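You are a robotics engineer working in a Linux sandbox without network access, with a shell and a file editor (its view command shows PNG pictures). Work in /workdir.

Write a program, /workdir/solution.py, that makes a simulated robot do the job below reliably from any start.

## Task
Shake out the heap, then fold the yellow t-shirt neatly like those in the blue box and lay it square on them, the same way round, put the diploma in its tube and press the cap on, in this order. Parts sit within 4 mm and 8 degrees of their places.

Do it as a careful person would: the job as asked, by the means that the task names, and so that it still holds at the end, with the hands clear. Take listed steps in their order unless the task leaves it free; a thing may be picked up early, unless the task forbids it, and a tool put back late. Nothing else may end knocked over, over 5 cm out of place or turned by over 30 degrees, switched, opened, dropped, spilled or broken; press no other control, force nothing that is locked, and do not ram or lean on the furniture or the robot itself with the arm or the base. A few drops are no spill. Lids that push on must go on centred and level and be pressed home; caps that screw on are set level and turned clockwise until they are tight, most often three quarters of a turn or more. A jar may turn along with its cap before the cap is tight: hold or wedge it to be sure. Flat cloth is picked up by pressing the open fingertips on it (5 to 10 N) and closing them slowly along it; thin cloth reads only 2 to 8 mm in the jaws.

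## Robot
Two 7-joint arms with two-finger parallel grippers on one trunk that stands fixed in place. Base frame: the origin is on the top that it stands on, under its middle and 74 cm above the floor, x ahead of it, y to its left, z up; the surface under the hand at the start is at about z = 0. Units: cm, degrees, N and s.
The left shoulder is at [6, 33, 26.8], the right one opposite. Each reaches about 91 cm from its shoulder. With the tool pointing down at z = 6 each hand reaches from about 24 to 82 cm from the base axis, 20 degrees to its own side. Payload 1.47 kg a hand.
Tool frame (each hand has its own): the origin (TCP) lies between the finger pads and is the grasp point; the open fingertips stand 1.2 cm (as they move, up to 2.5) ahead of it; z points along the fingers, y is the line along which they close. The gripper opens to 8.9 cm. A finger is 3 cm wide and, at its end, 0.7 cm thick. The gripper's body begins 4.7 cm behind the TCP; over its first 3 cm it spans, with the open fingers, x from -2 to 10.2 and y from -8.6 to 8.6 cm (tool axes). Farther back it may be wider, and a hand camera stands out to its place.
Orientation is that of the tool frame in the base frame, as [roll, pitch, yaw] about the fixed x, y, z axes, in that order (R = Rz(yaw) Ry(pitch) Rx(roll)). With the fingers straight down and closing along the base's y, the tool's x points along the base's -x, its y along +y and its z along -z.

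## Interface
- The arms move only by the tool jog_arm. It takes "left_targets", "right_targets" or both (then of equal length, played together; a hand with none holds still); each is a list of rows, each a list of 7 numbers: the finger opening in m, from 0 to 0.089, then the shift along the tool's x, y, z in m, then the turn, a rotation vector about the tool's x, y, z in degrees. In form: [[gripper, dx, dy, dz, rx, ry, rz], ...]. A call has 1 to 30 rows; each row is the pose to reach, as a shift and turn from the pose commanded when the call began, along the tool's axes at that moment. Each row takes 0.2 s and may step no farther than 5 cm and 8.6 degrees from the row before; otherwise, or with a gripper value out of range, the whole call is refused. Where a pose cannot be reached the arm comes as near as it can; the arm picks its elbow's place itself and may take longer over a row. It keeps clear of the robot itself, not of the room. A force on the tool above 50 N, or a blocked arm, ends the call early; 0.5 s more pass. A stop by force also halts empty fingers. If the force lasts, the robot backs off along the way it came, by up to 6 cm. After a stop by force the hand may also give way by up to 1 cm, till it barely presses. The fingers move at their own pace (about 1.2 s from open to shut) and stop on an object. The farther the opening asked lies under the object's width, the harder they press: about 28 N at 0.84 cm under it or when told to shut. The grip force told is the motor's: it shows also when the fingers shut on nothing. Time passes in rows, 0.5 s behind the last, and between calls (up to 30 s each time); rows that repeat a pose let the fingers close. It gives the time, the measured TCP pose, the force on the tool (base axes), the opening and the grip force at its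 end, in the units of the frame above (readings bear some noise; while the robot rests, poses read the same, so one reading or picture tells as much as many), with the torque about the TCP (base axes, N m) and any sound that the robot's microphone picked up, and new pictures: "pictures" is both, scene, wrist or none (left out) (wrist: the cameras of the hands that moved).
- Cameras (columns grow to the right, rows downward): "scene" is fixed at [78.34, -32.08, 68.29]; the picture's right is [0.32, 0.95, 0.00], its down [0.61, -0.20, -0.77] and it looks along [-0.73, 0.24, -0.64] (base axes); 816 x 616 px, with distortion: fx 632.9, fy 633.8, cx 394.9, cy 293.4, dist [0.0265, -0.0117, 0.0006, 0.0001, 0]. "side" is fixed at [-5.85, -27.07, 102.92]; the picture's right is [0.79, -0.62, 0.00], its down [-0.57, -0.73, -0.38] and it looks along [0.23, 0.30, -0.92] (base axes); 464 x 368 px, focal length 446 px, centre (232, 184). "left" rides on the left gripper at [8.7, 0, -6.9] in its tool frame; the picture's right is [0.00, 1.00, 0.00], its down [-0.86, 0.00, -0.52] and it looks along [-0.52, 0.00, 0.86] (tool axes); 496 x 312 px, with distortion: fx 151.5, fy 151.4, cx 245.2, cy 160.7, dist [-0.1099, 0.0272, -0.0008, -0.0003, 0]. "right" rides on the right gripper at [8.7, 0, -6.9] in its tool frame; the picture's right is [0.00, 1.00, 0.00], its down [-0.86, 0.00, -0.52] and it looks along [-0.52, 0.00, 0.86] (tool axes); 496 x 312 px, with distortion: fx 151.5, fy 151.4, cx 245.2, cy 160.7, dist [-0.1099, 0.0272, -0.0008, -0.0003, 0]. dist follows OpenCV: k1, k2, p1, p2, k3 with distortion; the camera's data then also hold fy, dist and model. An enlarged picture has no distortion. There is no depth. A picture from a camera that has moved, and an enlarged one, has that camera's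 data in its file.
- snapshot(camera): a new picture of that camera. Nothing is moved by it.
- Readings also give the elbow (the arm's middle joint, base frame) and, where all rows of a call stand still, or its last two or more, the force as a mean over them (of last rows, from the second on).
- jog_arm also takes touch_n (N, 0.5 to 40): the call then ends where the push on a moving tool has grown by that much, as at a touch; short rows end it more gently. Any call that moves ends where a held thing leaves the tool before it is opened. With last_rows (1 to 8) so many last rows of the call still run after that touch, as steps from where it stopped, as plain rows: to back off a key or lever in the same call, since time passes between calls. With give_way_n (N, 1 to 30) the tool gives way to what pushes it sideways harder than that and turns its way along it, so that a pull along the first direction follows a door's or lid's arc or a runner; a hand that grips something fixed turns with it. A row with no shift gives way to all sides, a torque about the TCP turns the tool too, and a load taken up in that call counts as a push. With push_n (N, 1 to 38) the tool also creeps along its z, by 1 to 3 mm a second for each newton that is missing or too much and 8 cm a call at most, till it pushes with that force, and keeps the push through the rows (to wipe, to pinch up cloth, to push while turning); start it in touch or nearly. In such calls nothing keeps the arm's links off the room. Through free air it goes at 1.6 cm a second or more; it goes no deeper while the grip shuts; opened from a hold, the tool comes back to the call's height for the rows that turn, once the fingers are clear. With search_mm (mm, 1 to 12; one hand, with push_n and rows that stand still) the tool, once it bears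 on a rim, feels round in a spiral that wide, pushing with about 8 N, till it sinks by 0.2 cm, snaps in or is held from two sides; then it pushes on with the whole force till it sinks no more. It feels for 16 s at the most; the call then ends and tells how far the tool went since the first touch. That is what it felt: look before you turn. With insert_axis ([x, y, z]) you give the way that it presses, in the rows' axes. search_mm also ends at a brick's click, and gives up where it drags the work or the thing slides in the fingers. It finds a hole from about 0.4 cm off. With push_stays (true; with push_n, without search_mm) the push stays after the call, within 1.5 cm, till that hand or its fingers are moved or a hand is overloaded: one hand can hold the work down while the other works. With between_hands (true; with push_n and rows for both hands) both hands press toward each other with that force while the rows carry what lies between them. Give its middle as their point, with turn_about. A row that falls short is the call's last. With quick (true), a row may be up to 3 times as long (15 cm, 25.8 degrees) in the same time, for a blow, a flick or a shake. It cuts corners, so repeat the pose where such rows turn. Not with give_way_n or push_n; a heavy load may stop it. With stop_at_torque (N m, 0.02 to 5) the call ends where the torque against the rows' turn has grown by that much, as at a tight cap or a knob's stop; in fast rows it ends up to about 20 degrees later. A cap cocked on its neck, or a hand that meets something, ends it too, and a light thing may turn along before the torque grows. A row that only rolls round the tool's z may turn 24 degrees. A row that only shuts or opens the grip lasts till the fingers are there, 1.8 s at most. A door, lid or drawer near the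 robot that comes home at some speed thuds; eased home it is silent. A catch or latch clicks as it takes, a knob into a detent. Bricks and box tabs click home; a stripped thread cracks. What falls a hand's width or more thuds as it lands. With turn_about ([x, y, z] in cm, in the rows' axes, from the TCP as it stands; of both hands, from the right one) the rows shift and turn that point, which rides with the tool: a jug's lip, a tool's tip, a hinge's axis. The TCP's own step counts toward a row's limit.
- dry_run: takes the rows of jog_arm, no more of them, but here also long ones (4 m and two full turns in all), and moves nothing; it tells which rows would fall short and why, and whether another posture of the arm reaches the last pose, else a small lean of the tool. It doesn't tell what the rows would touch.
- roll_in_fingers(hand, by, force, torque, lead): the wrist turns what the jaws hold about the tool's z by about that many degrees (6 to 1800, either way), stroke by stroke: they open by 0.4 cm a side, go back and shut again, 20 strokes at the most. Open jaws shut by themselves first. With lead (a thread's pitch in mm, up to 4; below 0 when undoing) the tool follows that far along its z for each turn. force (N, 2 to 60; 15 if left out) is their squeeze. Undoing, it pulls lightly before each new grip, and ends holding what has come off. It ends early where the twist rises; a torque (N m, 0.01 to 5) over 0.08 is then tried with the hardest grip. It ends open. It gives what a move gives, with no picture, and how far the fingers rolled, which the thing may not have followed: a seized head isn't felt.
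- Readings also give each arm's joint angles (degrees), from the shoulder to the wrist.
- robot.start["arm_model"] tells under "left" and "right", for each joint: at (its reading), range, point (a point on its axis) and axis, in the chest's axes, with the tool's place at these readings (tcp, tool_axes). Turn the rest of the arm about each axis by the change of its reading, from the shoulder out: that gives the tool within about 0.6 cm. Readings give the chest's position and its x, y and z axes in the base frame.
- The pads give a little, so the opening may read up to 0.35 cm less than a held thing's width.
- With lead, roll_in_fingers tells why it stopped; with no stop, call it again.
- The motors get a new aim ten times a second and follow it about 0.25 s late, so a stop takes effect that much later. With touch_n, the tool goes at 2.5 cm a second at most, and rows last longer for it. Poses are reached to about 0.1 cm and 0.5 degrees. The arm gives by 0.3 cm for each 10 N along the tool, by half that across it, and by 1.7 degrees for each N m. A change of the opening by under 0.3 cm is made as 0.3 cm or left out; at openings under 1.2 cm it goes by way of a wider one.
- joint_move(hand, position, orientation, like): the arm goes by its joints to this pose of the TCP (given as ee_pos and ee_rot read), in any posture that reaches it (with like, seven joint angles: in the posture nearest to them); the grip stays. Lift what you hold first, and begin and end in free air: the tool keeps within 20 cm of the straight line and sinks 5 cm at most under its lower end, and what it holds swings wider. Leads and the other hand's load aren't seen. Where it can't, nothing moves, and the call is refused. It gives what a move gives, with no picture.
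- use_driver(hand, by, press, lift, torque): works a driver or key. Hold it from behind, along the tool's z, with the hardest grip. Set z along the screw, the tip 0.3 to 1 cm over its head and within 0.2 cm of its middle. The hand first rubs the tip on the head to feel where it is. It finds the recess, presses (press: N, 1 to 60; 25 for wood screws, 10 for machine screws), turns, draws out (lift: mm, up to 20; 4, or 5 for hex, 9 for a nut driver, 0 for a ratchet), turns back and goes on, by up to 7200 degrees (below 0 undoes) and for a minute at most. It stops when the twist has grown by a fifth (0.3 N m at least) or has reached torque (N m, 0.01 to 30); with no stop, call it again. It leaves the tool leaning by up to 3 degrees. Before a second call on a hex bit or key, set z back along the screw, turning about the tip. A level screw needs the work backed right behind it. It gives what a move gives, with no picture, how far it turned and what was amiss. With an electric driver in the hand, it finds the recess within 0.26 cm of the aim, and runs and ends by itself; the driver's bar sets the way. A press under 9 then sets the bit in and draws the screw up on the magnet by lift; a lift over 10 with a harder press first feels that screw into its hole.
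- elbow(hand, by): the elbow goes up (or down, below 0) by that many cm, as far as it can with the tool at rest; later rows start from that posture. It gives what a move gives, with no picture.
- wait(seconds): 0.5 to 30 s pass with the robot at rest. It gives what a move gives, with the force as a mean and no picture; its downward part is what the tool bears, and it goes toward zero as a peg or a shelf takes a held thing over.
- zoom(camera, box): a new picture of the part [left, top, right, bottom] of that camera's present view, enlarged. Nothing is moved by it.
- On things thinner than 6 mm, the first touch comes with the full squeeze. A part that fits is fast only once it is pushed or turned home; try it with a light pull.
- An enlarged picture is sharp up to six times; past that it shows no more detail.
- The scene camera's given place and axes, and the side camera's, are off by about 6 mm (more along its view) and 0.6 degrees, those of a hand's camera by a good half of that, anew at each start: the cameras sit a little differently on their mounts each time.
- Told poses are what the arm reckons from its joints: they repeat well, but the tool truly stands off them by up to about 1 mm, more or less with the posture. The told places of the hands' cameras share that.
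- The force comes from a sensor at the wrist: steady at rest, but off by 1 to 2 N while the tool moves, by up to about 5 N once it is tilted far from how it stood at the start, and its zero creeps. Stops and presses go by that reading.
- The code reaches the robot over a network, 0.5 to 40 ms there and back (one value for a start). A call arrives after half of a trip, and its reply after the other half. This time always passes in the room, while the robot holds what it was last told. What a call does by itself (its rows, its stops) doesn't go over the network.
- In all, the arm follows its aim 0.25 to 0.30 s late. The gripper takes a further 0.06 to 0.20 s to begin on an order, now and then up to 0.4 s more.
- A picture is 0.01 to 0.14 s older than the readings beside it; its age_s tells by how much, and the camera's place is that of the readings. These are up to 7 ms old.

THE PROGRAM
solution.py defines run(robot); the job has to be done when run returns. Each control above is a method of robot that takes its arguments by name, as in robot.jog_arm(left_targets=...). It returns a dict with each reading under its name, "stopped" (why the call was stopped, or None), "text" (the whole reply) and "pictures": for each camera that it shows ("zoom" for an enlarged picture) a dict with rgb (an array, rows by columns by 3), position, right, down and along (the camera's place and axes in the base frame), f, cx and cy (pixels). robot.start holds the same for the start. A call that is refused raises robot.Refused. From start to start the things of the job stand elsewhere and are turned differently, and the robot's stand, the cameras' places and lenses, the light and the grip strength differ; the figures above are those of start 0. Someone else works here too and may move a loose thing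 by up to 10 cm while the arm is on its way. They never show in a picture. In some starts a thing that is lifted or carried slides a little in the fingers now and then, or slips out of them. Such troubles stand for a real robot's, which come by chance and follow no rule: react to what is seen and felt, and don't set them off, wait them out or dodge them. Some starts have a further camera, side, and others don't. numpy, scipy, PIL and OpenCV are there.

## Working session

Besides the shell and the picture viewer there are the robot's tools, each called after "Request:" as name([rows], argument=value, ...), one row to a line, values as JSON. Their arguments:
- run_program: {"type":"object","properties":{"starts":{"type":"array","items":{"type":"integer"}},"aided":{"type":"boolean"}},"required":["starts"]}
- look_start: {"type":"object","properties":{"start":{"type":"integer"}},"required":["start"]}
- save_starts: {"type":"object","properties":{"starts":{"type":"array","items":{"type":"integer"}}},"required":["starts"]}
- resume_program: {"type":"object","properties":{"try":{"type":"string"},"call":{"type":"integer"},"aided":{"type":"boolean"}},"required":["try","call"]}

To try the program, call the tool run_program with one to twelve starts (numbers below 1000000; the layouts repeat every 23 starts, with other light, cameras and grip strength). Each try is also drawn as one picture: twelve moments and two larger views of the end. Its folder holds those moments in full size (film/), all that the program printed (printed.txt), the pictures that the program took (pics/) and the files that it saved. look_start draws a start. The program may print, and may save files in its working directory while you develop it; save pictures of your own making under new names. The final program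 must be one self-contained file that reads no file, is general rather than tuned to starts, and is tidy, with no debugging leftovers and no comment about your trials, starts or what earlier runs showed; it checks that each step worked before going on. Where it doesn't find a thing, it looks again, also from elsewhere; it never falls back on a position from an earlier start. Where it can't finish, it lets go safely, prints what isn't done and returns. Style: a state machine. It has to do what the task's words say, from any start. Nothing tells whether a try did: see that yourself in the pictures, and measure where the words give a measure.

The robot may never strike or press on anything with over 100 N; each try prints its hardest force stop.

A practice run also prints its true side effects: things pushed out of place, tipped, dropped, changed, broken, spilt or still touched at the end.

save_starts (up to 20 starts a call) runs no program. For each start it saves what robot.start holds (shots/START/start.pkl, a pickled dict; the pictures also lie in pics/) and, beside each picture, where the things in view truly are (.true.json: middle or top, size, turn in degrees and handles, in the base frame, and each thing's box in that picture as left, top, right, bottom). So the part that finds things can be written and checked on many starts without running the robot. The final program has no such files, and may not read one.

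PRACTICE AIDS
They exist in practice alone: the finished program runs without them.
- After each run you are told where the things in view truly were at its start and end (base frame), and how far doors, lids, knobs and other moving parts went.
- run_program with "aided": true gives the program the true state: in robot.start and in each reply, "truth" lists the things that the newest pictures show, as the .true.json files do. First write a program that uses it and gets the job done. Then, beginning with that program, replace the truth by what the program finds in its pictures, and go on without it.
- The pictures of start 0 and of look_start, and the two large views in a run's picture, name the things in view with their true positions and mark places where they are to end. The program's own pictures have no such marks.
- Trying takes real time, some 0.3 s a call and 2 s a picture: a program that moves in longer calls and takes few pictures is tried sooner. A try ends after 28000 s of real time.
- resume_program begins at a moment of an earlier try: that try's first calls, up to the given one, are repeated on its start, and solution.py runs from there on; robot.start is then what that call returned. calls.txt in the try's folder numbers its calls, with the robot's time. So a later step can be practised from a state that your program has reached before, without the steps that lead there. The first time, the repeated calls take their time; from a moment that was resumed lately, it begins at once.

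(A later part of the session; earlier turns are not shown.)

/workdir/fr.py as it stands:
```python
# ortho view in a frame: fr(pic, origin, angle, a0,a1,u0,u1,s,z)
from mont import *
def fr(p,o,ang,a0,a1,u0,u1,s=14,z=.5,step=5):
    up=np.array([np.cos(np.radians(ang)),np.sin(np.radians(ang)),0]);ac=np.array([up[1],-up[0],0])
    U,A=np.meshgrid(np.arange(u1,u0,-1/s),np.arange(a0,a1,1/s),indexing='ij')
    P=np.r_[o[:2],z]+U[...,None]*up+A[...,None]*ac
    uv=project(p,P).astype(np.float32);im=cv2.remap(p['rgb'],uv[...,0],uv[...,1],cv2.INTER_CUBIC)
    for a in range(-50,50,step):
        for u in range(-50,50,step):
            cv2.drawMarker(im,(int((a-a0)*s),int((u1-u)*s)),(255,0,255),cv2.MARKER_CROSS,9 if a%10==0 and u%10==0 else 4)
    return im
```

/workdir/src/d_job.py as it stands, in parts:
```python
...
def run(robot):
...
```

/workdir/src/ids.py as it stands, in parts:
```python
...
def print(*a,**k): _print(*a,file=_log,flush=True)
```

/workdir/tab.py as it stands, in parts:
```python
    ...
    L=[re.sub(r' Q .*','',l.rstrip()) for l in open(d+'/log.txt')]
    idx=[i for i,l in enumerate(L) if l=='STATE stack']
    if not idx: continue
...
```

View /workdir/v/a.png

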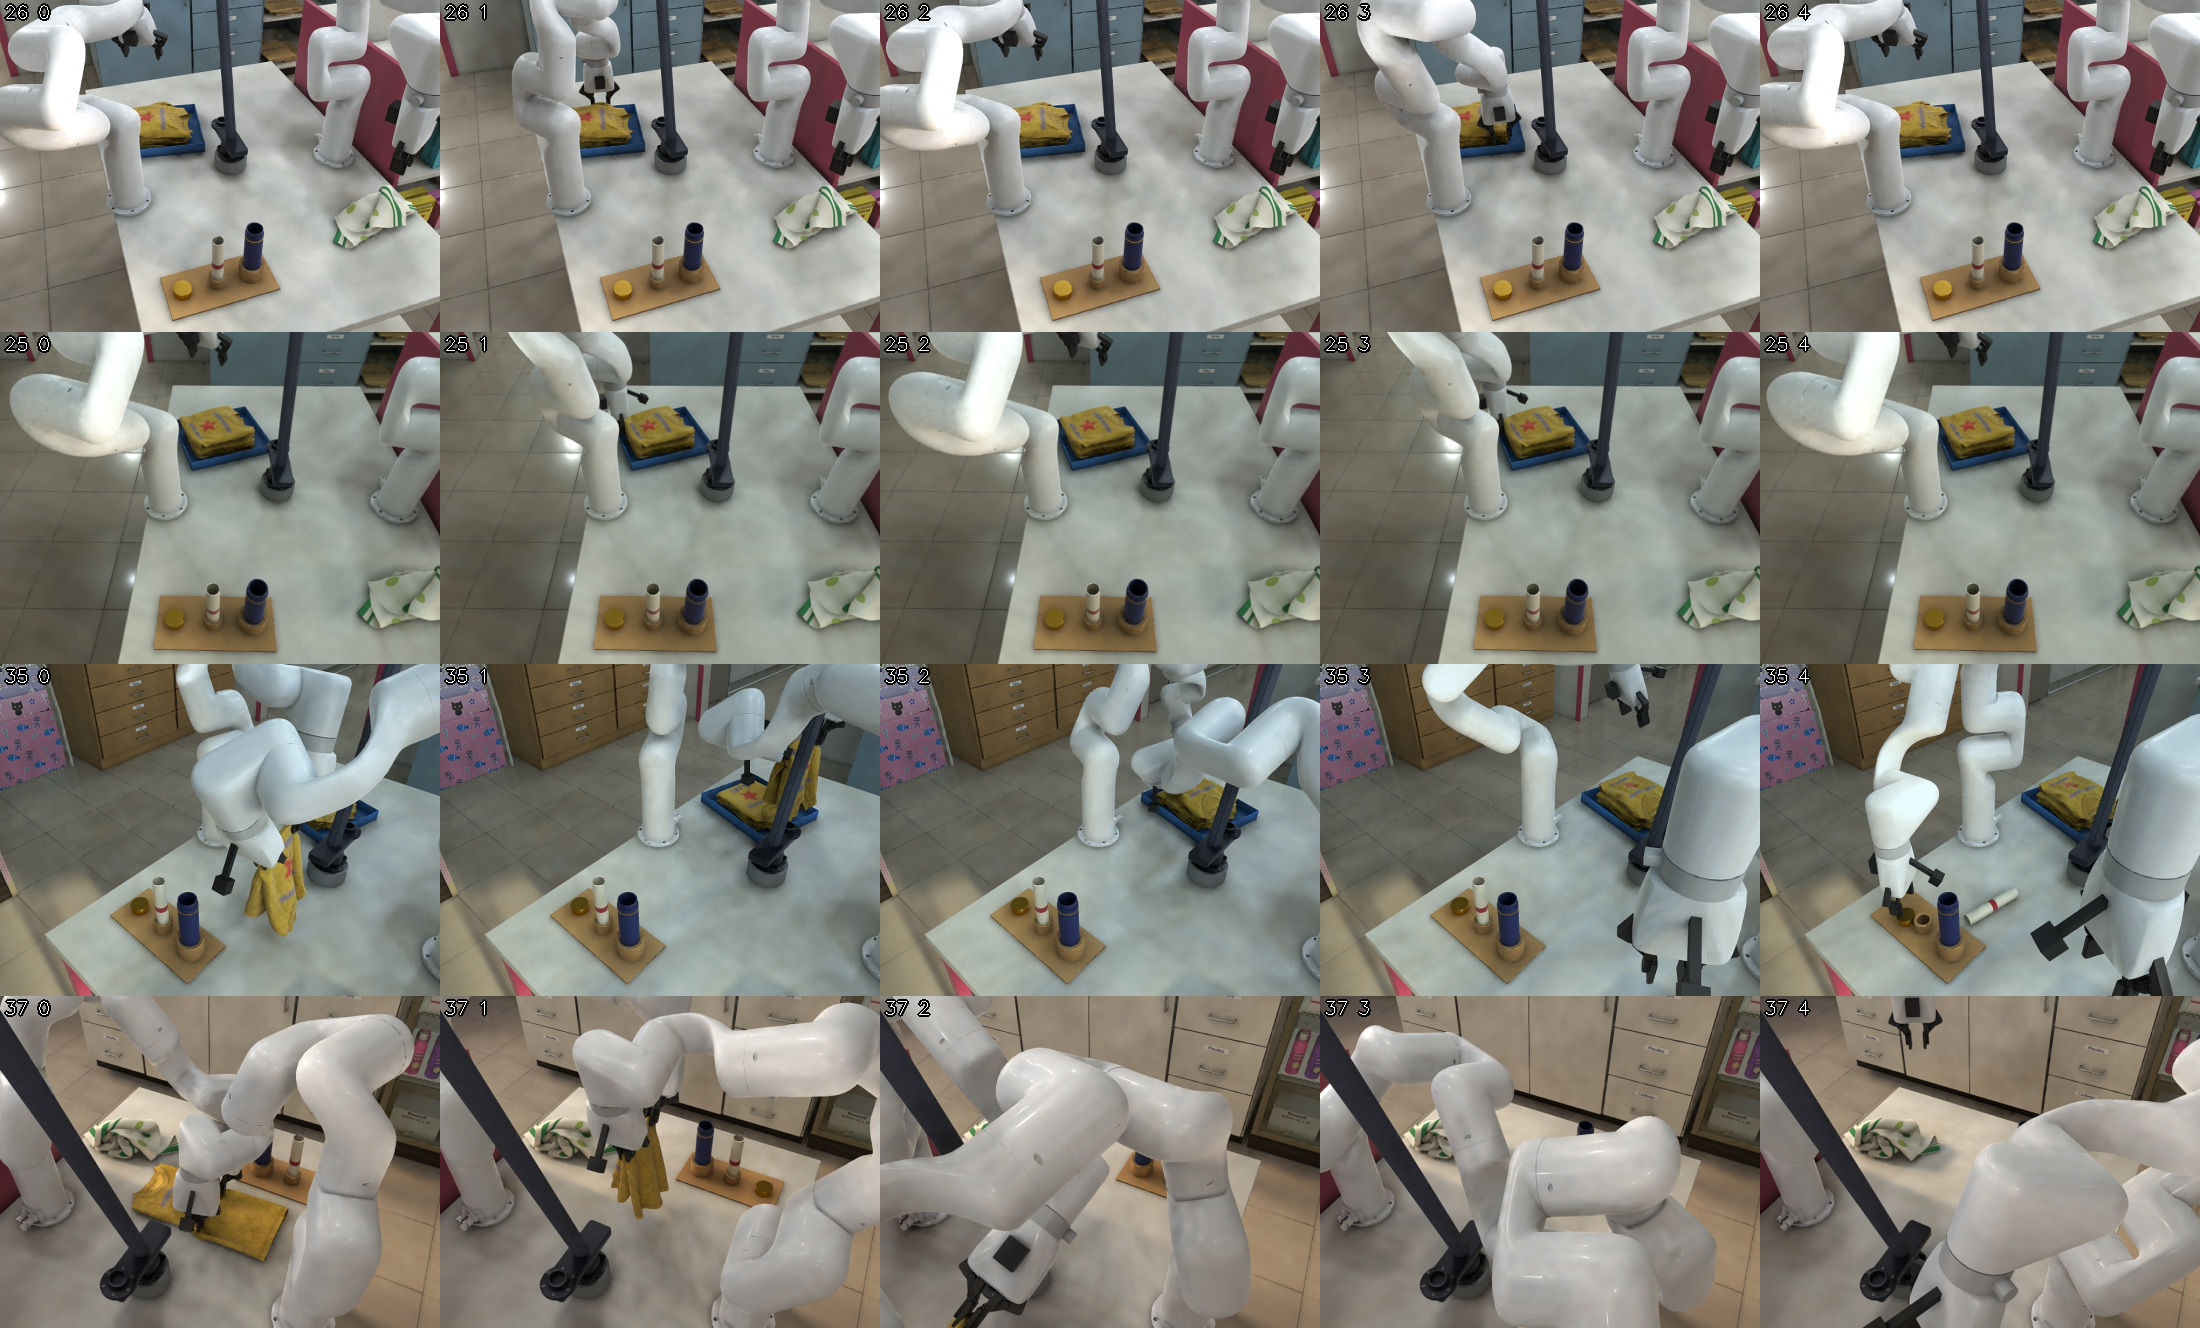

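```bash
cd /workdir; cat > t_tb.py <<'E'
import glob,re,subprocess,numpy as np
O={}
for r in('021','022','024'):
    for l in subprocess.run(['python','ov.py',r],capture_output=True,text=True).stdout.split('\n'):
        if ' L ' in l: O[l.split()[0]]=l[14:]
R=[]
for k,o in O.items():
    L=[re.sub(' Q .*','',l) for l in open(f'runs/{k}/log.txt').read().split('\n')]
    i=max(i for i,l in enumerate(L) if l=='STATE stack');b=L[i:]
    P=lambda l:[np.r_[eval(a),eval(c)] for a,c in re.findall(r'[lr]:(\[[^\]]*\]) (\[[^\]]*\])',l)]
    p=P([x for x in b if '] pinch' in x][-1]);pile=[float(v) for v in [x for x in L if x.startswith('   pile')][-1].split()[1:4]]
    st=[x for x in b if '] stack l' in x];F=re.findall(r'F(\[[^\]]*\])',st[1])
    res=[x for x in L if 'RESULT' in x][0]
    R.append((p[0][4],f"{k[1:3]}:{k[-2:]} l{p[0][:2]} yaw{p[0][3]:.0f} t{p[0][4]:.0f},{p[0][5]:.0f} r yaw{p[1][3]:.0f} t{p[1][4]:.0f} F{eval(F[0])[0]} pile{pile} {o.split('star')[0]}"))
for r in sorted(R): print(re.sub(' +',' ',r[1]))
E
python t_tb.py
```

```text
Traceback (most recent call last):
  File "/workdir/t_tb.py", line 14, in <module>
    R.append((p[0][4],f"{k[1:3]}:{k[-2:]} l{p[0][:2]} yaw{p[0][3]:.0f} t{p[0][4]:.0f},{p[0][5]:.0f} r yaw{p[1][3]:.0f} t{p[1][4]:.0f} F{eval(F[0])[0]} pile{pile} {o.split('star')[0]}"))
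                                                                                                          ~^^^
IndexError: list index out of range
```

```bash
cd /workdir; sed -i "s/    R.append((p\[0\]\[4\]/    if len(p)>1: R.append((p[0][4]/; s/if '\] pinch' in x\]/if '] pinch l' in x and ' r:' in x]/" t_tb.py; python t_tb.py
```

```text
22:60 l[31.8 -3. ] yaw3 t4,0 r yaw189 t-15 F-4.9 pile[-26.9, -19.3, 96.7] L 0.8 0.3 -0.3 R 0.7 0.4 -0.5 ends 1.1 1.1 ang -2.3 dsize -0.0 1.3 out 0.9 collar -1.1 
22:68 l[31.3 -4. ] yaw8 t4,1 r yaw192 t-12 F-4.0 pile[-23.7, -17.1, 94.1] L 0.8 0.2 -0.4 R 2.0 2.1 0.8 ends 1.0 1.2 ang -1.4 dsize 1.1 1.7 out 1.1 collar -0.9 
24:38 l[30.9 -4.4] yaw8 t7,1 r yaw188 t-14 F-3.2 pile[-22.4, -15.7, 109.7] L 0.6 0.4 -0.4 R 0.5 0.6 0.3 ends 0.7 1.0 ang 0.5 dsize -0.0 1.1 out 0.7 collar 0.2 
22:46 l[29.6 -6.6] yaw-171 t8,1 r yaw187 t-32 F-3.1 pile[-23.3, -11.0, 117.2] L 2.4 2.6 1.0 R 1.4 1.3 -0.0 ends 0.9 1.4 ang -6.0 dsize 2.2 1.0 out 1.1 collar -0.3 
21:39 l[30.2 -3.5] yaw6 t13,2 r yaw192 t-15 F-3.9 pile[-24.8, -17.0, 81.8] L 2.4 2.2 0.5 R 2.0 0.6 -0.3 ends 2.1 -0.0 ang -2.9 dsize 1.7 1.7 out 1.2 collar -0.0 
24:26 l[29.4 -3.7] yaw10 t13,2 r yaw196 t-14 F-6.4 pile[-23.2, -18.2, 82.9] L 2.2 2.7 1.5 R 0.7 0.1 -0.5 ends 0.7 1.7 ang -2.2 dsize 1.0 1.8 out 1.6 collar 2.1 
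21:35 l[29.1 -7. ] yaw8 t14,14 r yaw183 t-7 F-4.6 pile[-25.6, -18.1, 75.9] L 1.5 1.3 -0.3 R 2.1 1.5 0.1 ends -0.3 2.4 ang -4.3 dsize 1.2 1.3 out 1.5 collar -0.8 
21:37 l[27.7 -3.5] yaw4 t14,1 r yaw196 t-1 F-6.5 pile[-27.0, -19.7, 97.2] L 1.9 2.2 1.8 R 0.2 0.1 0.1 ends 0.3 2.1 ang 3.8 dsize 1.2 1.5 out 1.0 collar 1.8 
21:38 l[28.8 -3.6] yaw-179 t14,2 r yaw192 t-23 F-2.5 pile[-22.5, -15.7, 109.7] L 2.9 3.0 1.2 R 2.2 2.1 0.2 ends 1.5 1.0 ang 0.7 dsize 2.9 2.1 out 1.2 collar 1.3 
21:42 l[30.2 -3.3] yaw2 t14,4 r yaw188 t0 F-5.1 pile[-25.6, -14.6, 86.5] L 0.1 -0.0 -0.0 R 0.9 0.7 0.3 ends 0.6 1.2 ang -1.1 dsize 0.1 1.0 out 0.5 collar 1.7 
22:47 l[30.4 -3.1] yaw4 t14,1 r yaw191 t-5 F-3.5 pile[-23.2, -12.7, 114.1] L 1.0 0.8 -0.3 R 0.5 0.5 -0.1 ends 1.3 1.0 ang 0.4 dsize -0.0 1.9 out 0.9 collar 1.4 
22:49 l[28.9 -3.7] yaw-172 t14,3 r yaw194 t-24 F-4.7 pile[-23.2, -18.3, 82.6] L 2.2 2.3 0.2 R 1.5 1.2 0.4 ends 1.3 1.4 ang -2.3 dsize 1.8 1.9 out 1.4 collar 0.7 
21:36 l[28.2 -4.4] yaw7 t15,2 r yaw191 t-12 F-6.0 pile[-25.4, -16.2, 104.8] L 0.1 0.0 -0.2 R 2.0 1.7 0.4 ends 1.4 1.3 ang -1.6 dsize 0.7 2.2 out 0.8 collar 0.8 
22:67 l[28.4 -3.4] yaw4 t16,1 r yaw195 t4 F-4.0 pile[-25.3, -19.7, 103.5] L 0.3 0.1 0.3 R 1.8 1.6 0.2 ends 0.3 1.3 ang -2.0 dsize 0.6 1.3 out 1.0 collar -0.2 
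22:48 l[28.9 -3.7] yaw5 t17,2 r yaw191 t-1 F-1.8 pile[-23.8, -17.8, 111.5] L 0.6 0.2 -0.2 R 1.9 1.4 0.6 ends 1.0 1.1 ang 0.8 dsize 0.8 1.4 out 1.2 collar -0.5 
22:53 l[29.9 -2.9] yaw5 t17,2 r yaw192 t-1 F-2.3 pile[-24.1, -15.0, 93.5] L 0.7 0.5 0.3 R 1.1 1.0 -0.4 ends 0.9 0.7 ang -2.0 dsize 0.3 1.0 out 0.8 collar -0.1 
24:35 l[28.7 -3.5] yaw4 t17,1 r yaw190 t-2 F-4.4 pile[-25.6, -18.2, 76.0] L 0.2 0.2 -0.3 R 0.6 0.6 -0.4 ends 0.7 0.9 ang -1.3 dsize -0.3 1.1 out 0.6 collar 0.6 
21:34 l[29.6 -2.9] yaw4 t18,3 r yaw189 t2 F-3.6 pile[-24.3, -18.3, 80.7] L 1.3 1.2 -0.1 R 0.4 0.3 -0.3 ends 0.5 1.2 ang 0.1 dsize 0.0 1.1 out 1.1 collar 1.3 
24:32 l[29.9 -3.2] yaw3 t18,1 r yaw189 t1 F-2.4 pile[-23.4, -15.2, 81.2] L 1.0 1.0 1.2 R 0.2 -0.0 -0.3 ends 0.8 0.9 ang -1.7 dsize 0.5 1.1 out 0.5 collar 0.7 
24:39 l[29.9 -2.6] yaw7 t18,2 r yaw193 t1 F-0.5 pile[-24.8, -17.0, 81.9] L 0.7 0.4 0.6 R 0.9 0.6 -0.2 ends 1.3 0.5 ang -1.9 dsize 0.4 1.3 out 0.7 collar -1.7 
22:52 l[27.3 -3.4] yaw8 t21,3 r yaw194 t7 F-5.6 pile[-26.7, -17.7, 82.4] L 0.0 -0.1 -0.4 R 1.3 1.5 0.9 ends -0.2 1.8 ang -0.3 dsize 0.6 1.2 out 0.6 collar -0.6 
22:58 l[29.5 -2.1] yaw3 t21,1 r yaw191 t5 F-2.3 pile[-25.6, -17.8, 75.7] L 0.5 0.5 0.4 R 2.5 1.1 0.1 ends 0.9 1.0 ang -5.2 dsize 0.7 1.1 out 1.3 collar -1.2 
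24:37 l[27.7 -3.2] yaw4 t21,2 r yaw194 t5 F-5.6 pile[-27.0, -19.7, 97.1] L 0.5 0.5 -0.0 R 0.9 0.9 0.5 ends 0.6 1.0 ang 0.6 dsize 0.5 1.1 out 0.4 collar 0.6 
24:20 l[27.9 -3.4] yaw8 t22,3 r yaw193 t4 F-5.6 pile[-26.6, -20.2, 85.7] L 0.9 1.1 -0.0 R -0.2 -0.1 -0.4 ends 0.0 1.2 ang 1.0 dsize -0.1 0.8 out 0.9 collar 1.0 
22:51 l[28.4 -3.1] yaw7 t23,3 r yaw189 t9 F0.0 pile[-24.0, -18.9, 108.5] L 0.7 0.2 -0.3 R 0.6 0.6 0.0 ends 1.1 0.9 ang -0.0 dsize 0.1 1.5 out 0.8 collar -0.2 
21:40 l[30.7 -1.5] yaw2 t24,4 r yaw187 t5 F-4.5 pile[-26.4, -21.2, 90.1] L 0.3 0.2 -0.2 R 1.9 1.7 0.6 ends 0.3 1.1 ang -2.1 dsize 0.7 1.0 out 0.8 collar -0.0 
22:50 l[28.4 -2.6] yaw10 t27,5 r yaw184 t8 F-4.5 pile[-23.0, -15.2, 112.7] L 0.5 0.4 -0.4 R 1.1 0.2 -0.0 ends 0.8 1.1 ang 0.0 dsize -0.0 1.4 out 1.0 collar 0.2 
24:22 l[27.5 -3.1] yaw10 t27,5 r yaw190 t11 F-1.8 pile[-23.9, -17.1, 94.4] L 0.5 0.3 -0.1 R 0.6 0.4 -0.4 ends 0.4 1.0 ang 0.0 dsize -0.1 0.9 out 0.7 collar -0.6 
24:23 l[28.2 -2.1] yaw10 t27,5 r yaw185 t15 F-1.9 pile[-23.4, -11.4, 116.4] L 0.7 0.7 0.3 R 0.8 0.8 0.4 ends 0.7 1.1 ang 1.2 dsize 0.7 1.3 out 0.6 collar -0.3 
24:25 l[27.3 -2.6] yaw13 t27,6 r yaw182 t17 F-2.8 pile[-24.4, -18.2, 111.2] L 1.6 1.5 0.3 R 0.0 0.1 -0.0 ends 0.4 1.9 ang 3.7 dsize 0.6 1.3 out 0.7 collar 1.1 
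21:41 l[28.1 -1.6] yaw5 t28,4 r yaw179 t18 F1.1 pile[-23.8, -17.8, 87.9] L 1.4 1.3 0.7 R 1.2 1.1 0.2 ends 0.3 1.3 ang -2.0 dsize 1.3 1.0 out 0.8 collar -0.7 
21:43 l[28.8 -0.4] yaw3 t29,2 r yaw183 t19 F-4.5 pile[-26.8, -19.9, 85.1] L 1.9 1.1 0.1 R 2.7 2.7 0.6 ends 0.0 1.1 ang 0.6 dsize 2.0 0.8 out 1.5 collar -0.4 
21:45 l[29.9 -2.8] yaw-175 t32,11 r yaw191 t-5 F-3.3 pile[-24.0, -16.9, 94.6] L 0.1 0.1 0.2 R 4.3 3.6 2.1 ends 0.9 1.7 ang -9.8 dsize 2.1 1.4 out 1.4 collar 1.9 
```

```bash
cd /workdir; cp src/d_job.py src/old_job10.py; cp src/c_see.py src/old_see10.txt; cp src/c_shirt.py src/old_shirt10.txt; cat t_st.py; cat ft.sh; cat sub.py; diff src/old_job9.py src/d_job.py | grep '^<'
```

```text
import sys,re,glob,time
args=sys.argv[1:];sys.argv=['x','020']
exec(open('/workdir/fake2.py').read())
for a in args:
    run,k=a.split(':');k=int(k);RUN=run
    out=[];G['print']=lambda *a,**k:out.append(' '.join(map(str,a)))
    r=F2(k%23,k);j=J(r);j.visits['survey']=1;j.survey();j.folds=2;any(j.assess().__name__=='measure_pile' for _ in r.shirt)
    j.measure_pile();out.clear();t=time.time()
    try: j.stack();j.check_stack()
    except G['Trouble'] as e: out.append('EXC '+str(e))
    if os.environ.get('V'): builtins.print(*[re.sub(r' Q .*','',o)[:220] for o in out],sep='\n')
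    P=[o for o in out if '] pinch l' in o]
    builtins.print(a,*(re.findall(r'[lr]:\S+ \S+',P[-1]) if P else []),*[x for o in out for x in re.findall(r'<\d+ [-\d.]+>|!!\w+=(?:-|0)[\d.]+|EXC.*',o)],round(time.time()-t),flush=True)
sh mk.sh d_job dev2 >/dev/null
export OMP_NUM_THREADS=1 OPENBLAS_NUM_THREADS=1
python fake2.py $1 $2 > /tmp/o1.txt & python fake2.py $1 $3 > /tmp/o2.txt; wait
cat /tmp/o1.txt /tmp/o2.txt > /tmp/o.txt
python - <<'F'
import re
for part in open('/tmp/o.txt').read().split('--- ')[1:]:
    L=part.split('\n');out=[]
    for l in L:
        m=re.search(r'<(\d+) ([-\d.]+)>',l);w=[x for x in re.findall(r'!!(\w+=[-\d.]+)',l) if float(x.split('=')[1])<1.0]
        if (m and (int(m[1]) or float(m[2])<1.7)) or w: out.append(f"{l.split('.')[0][1:]}:{l.split()[1]}{m[0] if m else ''}{','.join(w)}")
        if l.startswith('EXC'): out.append(l[:150])
    print(L[0],re.findall(r'\n\[(\S+)\]',part)[-1],'el',part.count('ELBOW'),*out)
F
def sub(f,*pairs):
    s=open(f).read()
    for a,b in pairs:
        assert s.count(a)==1,(f,a,s.count(a))
        s=s.replace(a,b)
    open(f,'w').write(s)
def between(f,a,b,new):
    s=open(f).read();i=s.index(a);j=s.index(b,i+1) if b else len(s)
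    open(f,'w').write(s[:i]+new+s[j:])
< PAT_FROM = 1.5
<         self.undone = ["shirt", "diploma", "cap"]
<         self.hem_toward, self.let_go_at = 0.0, []
<     def take(self, thing, spot, carried_to):
<         """Grips a thing with the fingertips at a spot, lifts it straight up and carries it level to a place."""
<         above = {"right": Goal(spot + 4 * UP, thing.width + 1.8, play=90, give=0)}
<         legs = [{"right": Goal(place, opening, steady=True)} for place, opening in
<                 [(spot, None), (at(spot, carried_to[2]), thing.width - thing.squeeze), (carried_to, None)]]
<         way = self.hands.plan([*route, *legs] for route in self.hands.routes_to(above, 4))
<         self.hands.move(*way[:-3])
<         if self.hands.move(way[-3], touch_n=4) and self.hands.tip("right")[2] > spot[2] + 0.5:
<         self.hands.move(*way[-2:], pace=2.5)
<             self.undone.remove("shirt")
<         self.undone.remove("diploma")
<         tube, diploma = self.found[TUBE], self.locate(DIPLOMA)
<         below = DIPLOMA.top - BOARD_TOP - 2.4
<         self.take(DIPLOMA, diploma - 2.4 * UP, tube + (below + 2.5) * UP)
<         axes = self.hands.frame("right")[1]
<             mouth = tube + axes[:, :2] @ off
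<         self.take(CAP, at(cap, 0.4 + BOARD_TOP * self.on_board(cap)), tube + 3 * UP)
<             return self.press_cap if height > CAP_RISE else self.put_cap_on
<         self.undone.remove("cap")
<     for part in job.undone:
<         print("Not done:", UNDONE[part])
```

```bash
cd /workdir; cat fake.py fake2.py t_drop.py | cut -c1-220
```

```text
import sys,pickle,builtins,numpy as np
from scipy.spatial.transform import Rotation
import runpy
S=runpy.run_path('solution.py');G=S['run'].__globals__;G['print']=builtins.print
class Fake:
    class Refused(Exception):pass
    def __init__(s,k):
        s.start=pickle.load(open(f'/workdir/shots/{k}/start.pkl','rb'));s.t=0
        s.a={h:G['Arm'](s.start,h) for h in G['HANDS']};s.q={h:np.radians([s.start[h+'_joint angles']]) for h in s.a};s.w={h:8.9 for h in s.a}
    def reply(s,extra=''):
        d={'stopped':None,'clock':s.t,'extra':extra,'text':''}
        for h in s.a:
            p,R=s.a[h].forward(s.q[h])[:2]
            d.update({h+'_ee_pos':p[0].tolist(),h+'_ee_rot':Rotation.from_matrix(R[0]).as_euler('xyz',degrees=True).tolist(),h+'_force':np.degrees(s.q[h][0]).round().astype(int).tolist(),h+'_width':s.w[h],h+'_grasp_force
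        return d
    def jog_arm(s,left_targets=None,right_targets=None,**kw):
        T={h:t for h,t in(('left',left_targets),('right',right_targets)) if t}
        P={h:s.a[h].forward(s.q[h])[:2] for h in T};worst={}
        for i in range(len(next(iter(T.values())))):
            s.t+=.2
            for h in T:
                r=np.array(T[h][i]);p,R=P[h];s.w[h]=r[0]*100
                s.q[h],e=s.a[h].follow(s.q[h],p+R@r[1:4]*100,R@Rotation.from_rotvec(r[4:],degrees=True).as_matrix(),3)
                worst['miss'+h[0]]=min(worst.get('miss'+h[0],99),2.3-e[0])
            B={h:s.a[h].balls(s.q[h],s.w[h]) for h in s.a}
            for h in T: worst[h]=min(worst.get(h,99),G['clearance'](B[h],G['THINGS']).min())
            worst['arms']=min(worst.get('arms',99),G['gaps'](B['left'],G['RADII'],B['right'],G['RADII'])[0])
        s.t+=.5
        return s.reply(' '.join(f'!!{k}={v:.1f}' for k,v in worst.items() if v<2))
    def joint_move(s,hand,position,orientation,like):
        s.q[hand]=np.radians([like]);s.t+=4;return s.reply()
    def elbow(s,hand,by):
        s.q[hand]=s.a[hand].elbow_up(s.q[hand])[0];s.t+=1.3;return s.reply('ELBOW')
    def snapshot(s,camera): return {'pictures':{camera:None}}
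    def zoom(s,**k): return {'pictures':{'zoom':None}}
    def wait(s,seconds): return s.reply()
for k in sys.argv[1:]:
    builtins.print('---',k);G['run'](Fake(int(k)))
# offline stand-in that replays the pictures of a real run; usage: fake2.py run start...
import sys,pickle,builtins,numpy as np,cv2,os,traceback,glob,json
src=open('fake.py').read().split('for k in sys.argv')[0];exec(src)
os.makedirs('/tmp/f',exist_ok=True);os.chdir('/tmp/f');sys.path.insert(0,'/workdir')
from mont import loadpic
J=G['Job'];RUN=sys.argv[1]
class F2(Fake):
    def __init__(s,k,d):
        Fake.__init__(s,k);Z=[loadpic(f) for f in sorted(glob.glob(f'/workdir/runs/{RUN}_start{d}/pics/*zoom.png'))]
        s.shirt=[z for z in Z if z['position'][2]>49];s.pile=[z for z in Z if z['position'][0]<-8];s.round=[z for z in Z if z['position'][0]>0 and 42<z['position'][2]<46]
        s.scene=loadpic(sorted(glob.glob(f'/workdir/runs/{RUN}_start{d}/pics/*scene.png'))[1]);s.n=0;s.m=0
    def snapshot(s,camera): return {'pictures':{camera:s.scene}}
    def reply(s,extra=''):
        d=Fake.reply(s,extra)
        for h in s.a:
            w=d[h+'_width'];d[h+'_width']=2.65 if abs(w-1.9)<.01 else 4.36 if abs(w-3.4)<.01 else max(.7,w);E=s.__dict__.setdefault('E',set());v=G['V']('slip')
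            if v and v[1]==h and G['_S']['done'] and 'x' not in E and w==0: E|={h,'x'}
            if w>1: E.discard(h)
            if h in E: d[h+'_width']=0
            d[h+'_grasp_force']=20*(d[h+'_width']>w)
        return d
    def jog_arm(s,**kw):
        G['THINGS']=job[0].hands.things
        if kw.get('touch_n') and 'left_targets' in kw:
            for h in('left','right'): kw[h+'_targets']=kw[h+'_targets'][:max(1,len(kw[h+'_targets'])-5)]
            return {**Fake.jog_arm(s,**kw),'stopped':'as was asked'}
        return Fake.jog_arm(s,**kw)
job=[0]
def enlarge(s,middle,reach):
    r=s.robot;names=[x.name for x in traceback.extract_stack()]
    if 'see_pile' in names: return r.pile[-('check_stack' in names)]
    if 'find_round_things' in names or 'check_cap' in names: return r.round[0]
    if 'see_shirt' in names: r.n=min(r.n+1,len(r.shirt)-1)
    return r.shirt[r.n]
J.enlarge=enlarge
loc=J.locate
def locate(s,thing):
    f=G['find_round'];G['find_round']=lambda c,t:s.found[t]
    try: return loc(s,thing)
    finally: G['find_round']=f
J.locate=locate
cc=J.check_cap
def check_cap(s):
    f=G['find_round'];G['find_round']=lambda c,t:s.found[t]
    try: return cc(s)
    finally: G['find_round']=f
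J.cap_height=lambda s:.8
ct=J.check_tube
def check_tube(s):
    f=G['find_round'];G['find_round']=lambda c,t:(c.pale.fill(bool(s.visits['insert_diploma'])),s.found[G['TUBE']])[1]
    try: return ct(s)
    finally: G['find_round']=f
J.check_tube=check_tube
i0=J.__init__
def init(s,r): i0(s,r);job[0]=s
J.__init__=init
for a in sys.argv[2:]:
    k=int(a);builtins.print('---',a);G['run'](F2(k%23,k))
import sys,re,glob,time
seed=int(sys.argv[1]);sys.argv=['x','022']
exec(open('/workdir/fake2.py').read())
rg=np.random.default_rng(seed)
for n in range(10):
    out=[];G['print']=lambda *a,**k:out.append(' '.join(map(str,a)))
    r=F2(4,50);j=J(r);j.visits['survey']=1;j.survey();j.check_tube()
    while 1:
        f=G['Frame'](np.array([rg.uniform(25,53),rg.uniform(-34,0),1.5]),rg.uniform(0,180))
        if min(np.linalg.norm(f(0,u)[:2]-c) for u in range(-7,8) for c in([41,-10],[41,-18.4],[41,-27]))>4: break
    def ff(finder):
        j.look(G['at'](j.found[G['TUBE']][:2]+[0,-10],42),24,(20,60,-20));j.look(G['at'](f.origin,42),10,(20,60,-20));return f
    j.find_fallen=ff;res=[]
    for st in('insert_diploma','turn_cap'):
        out.clear();t=time.time();j.visits['insert_diploma']=2;j.cap_is_open=lambda:True
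        if st=='turn_cap': f.origin[2]=rg.choice([2.5,4.4])
        try: getattr(j,st)();j.check_tube()
        except G['Trouble'] as e: out.append('EXC '+str(e));j.let_go();j.check_tube()
        if os.environ.get('V'): builtins.print(*[re.sub(r' Q .*','',o)[:220] for o in out],sep='\n')
        res+=[x for o in out for x in re.findall(r'<[1-9]\d* [-\d.]+>|!!\w+=(?:-|0)[\d.]+|EXC.*',o)]+[round(time.time()-t),'|']
    builtins.print(np.round([*f.origin,f.angle]).tolist(),*res,flush=True)
```

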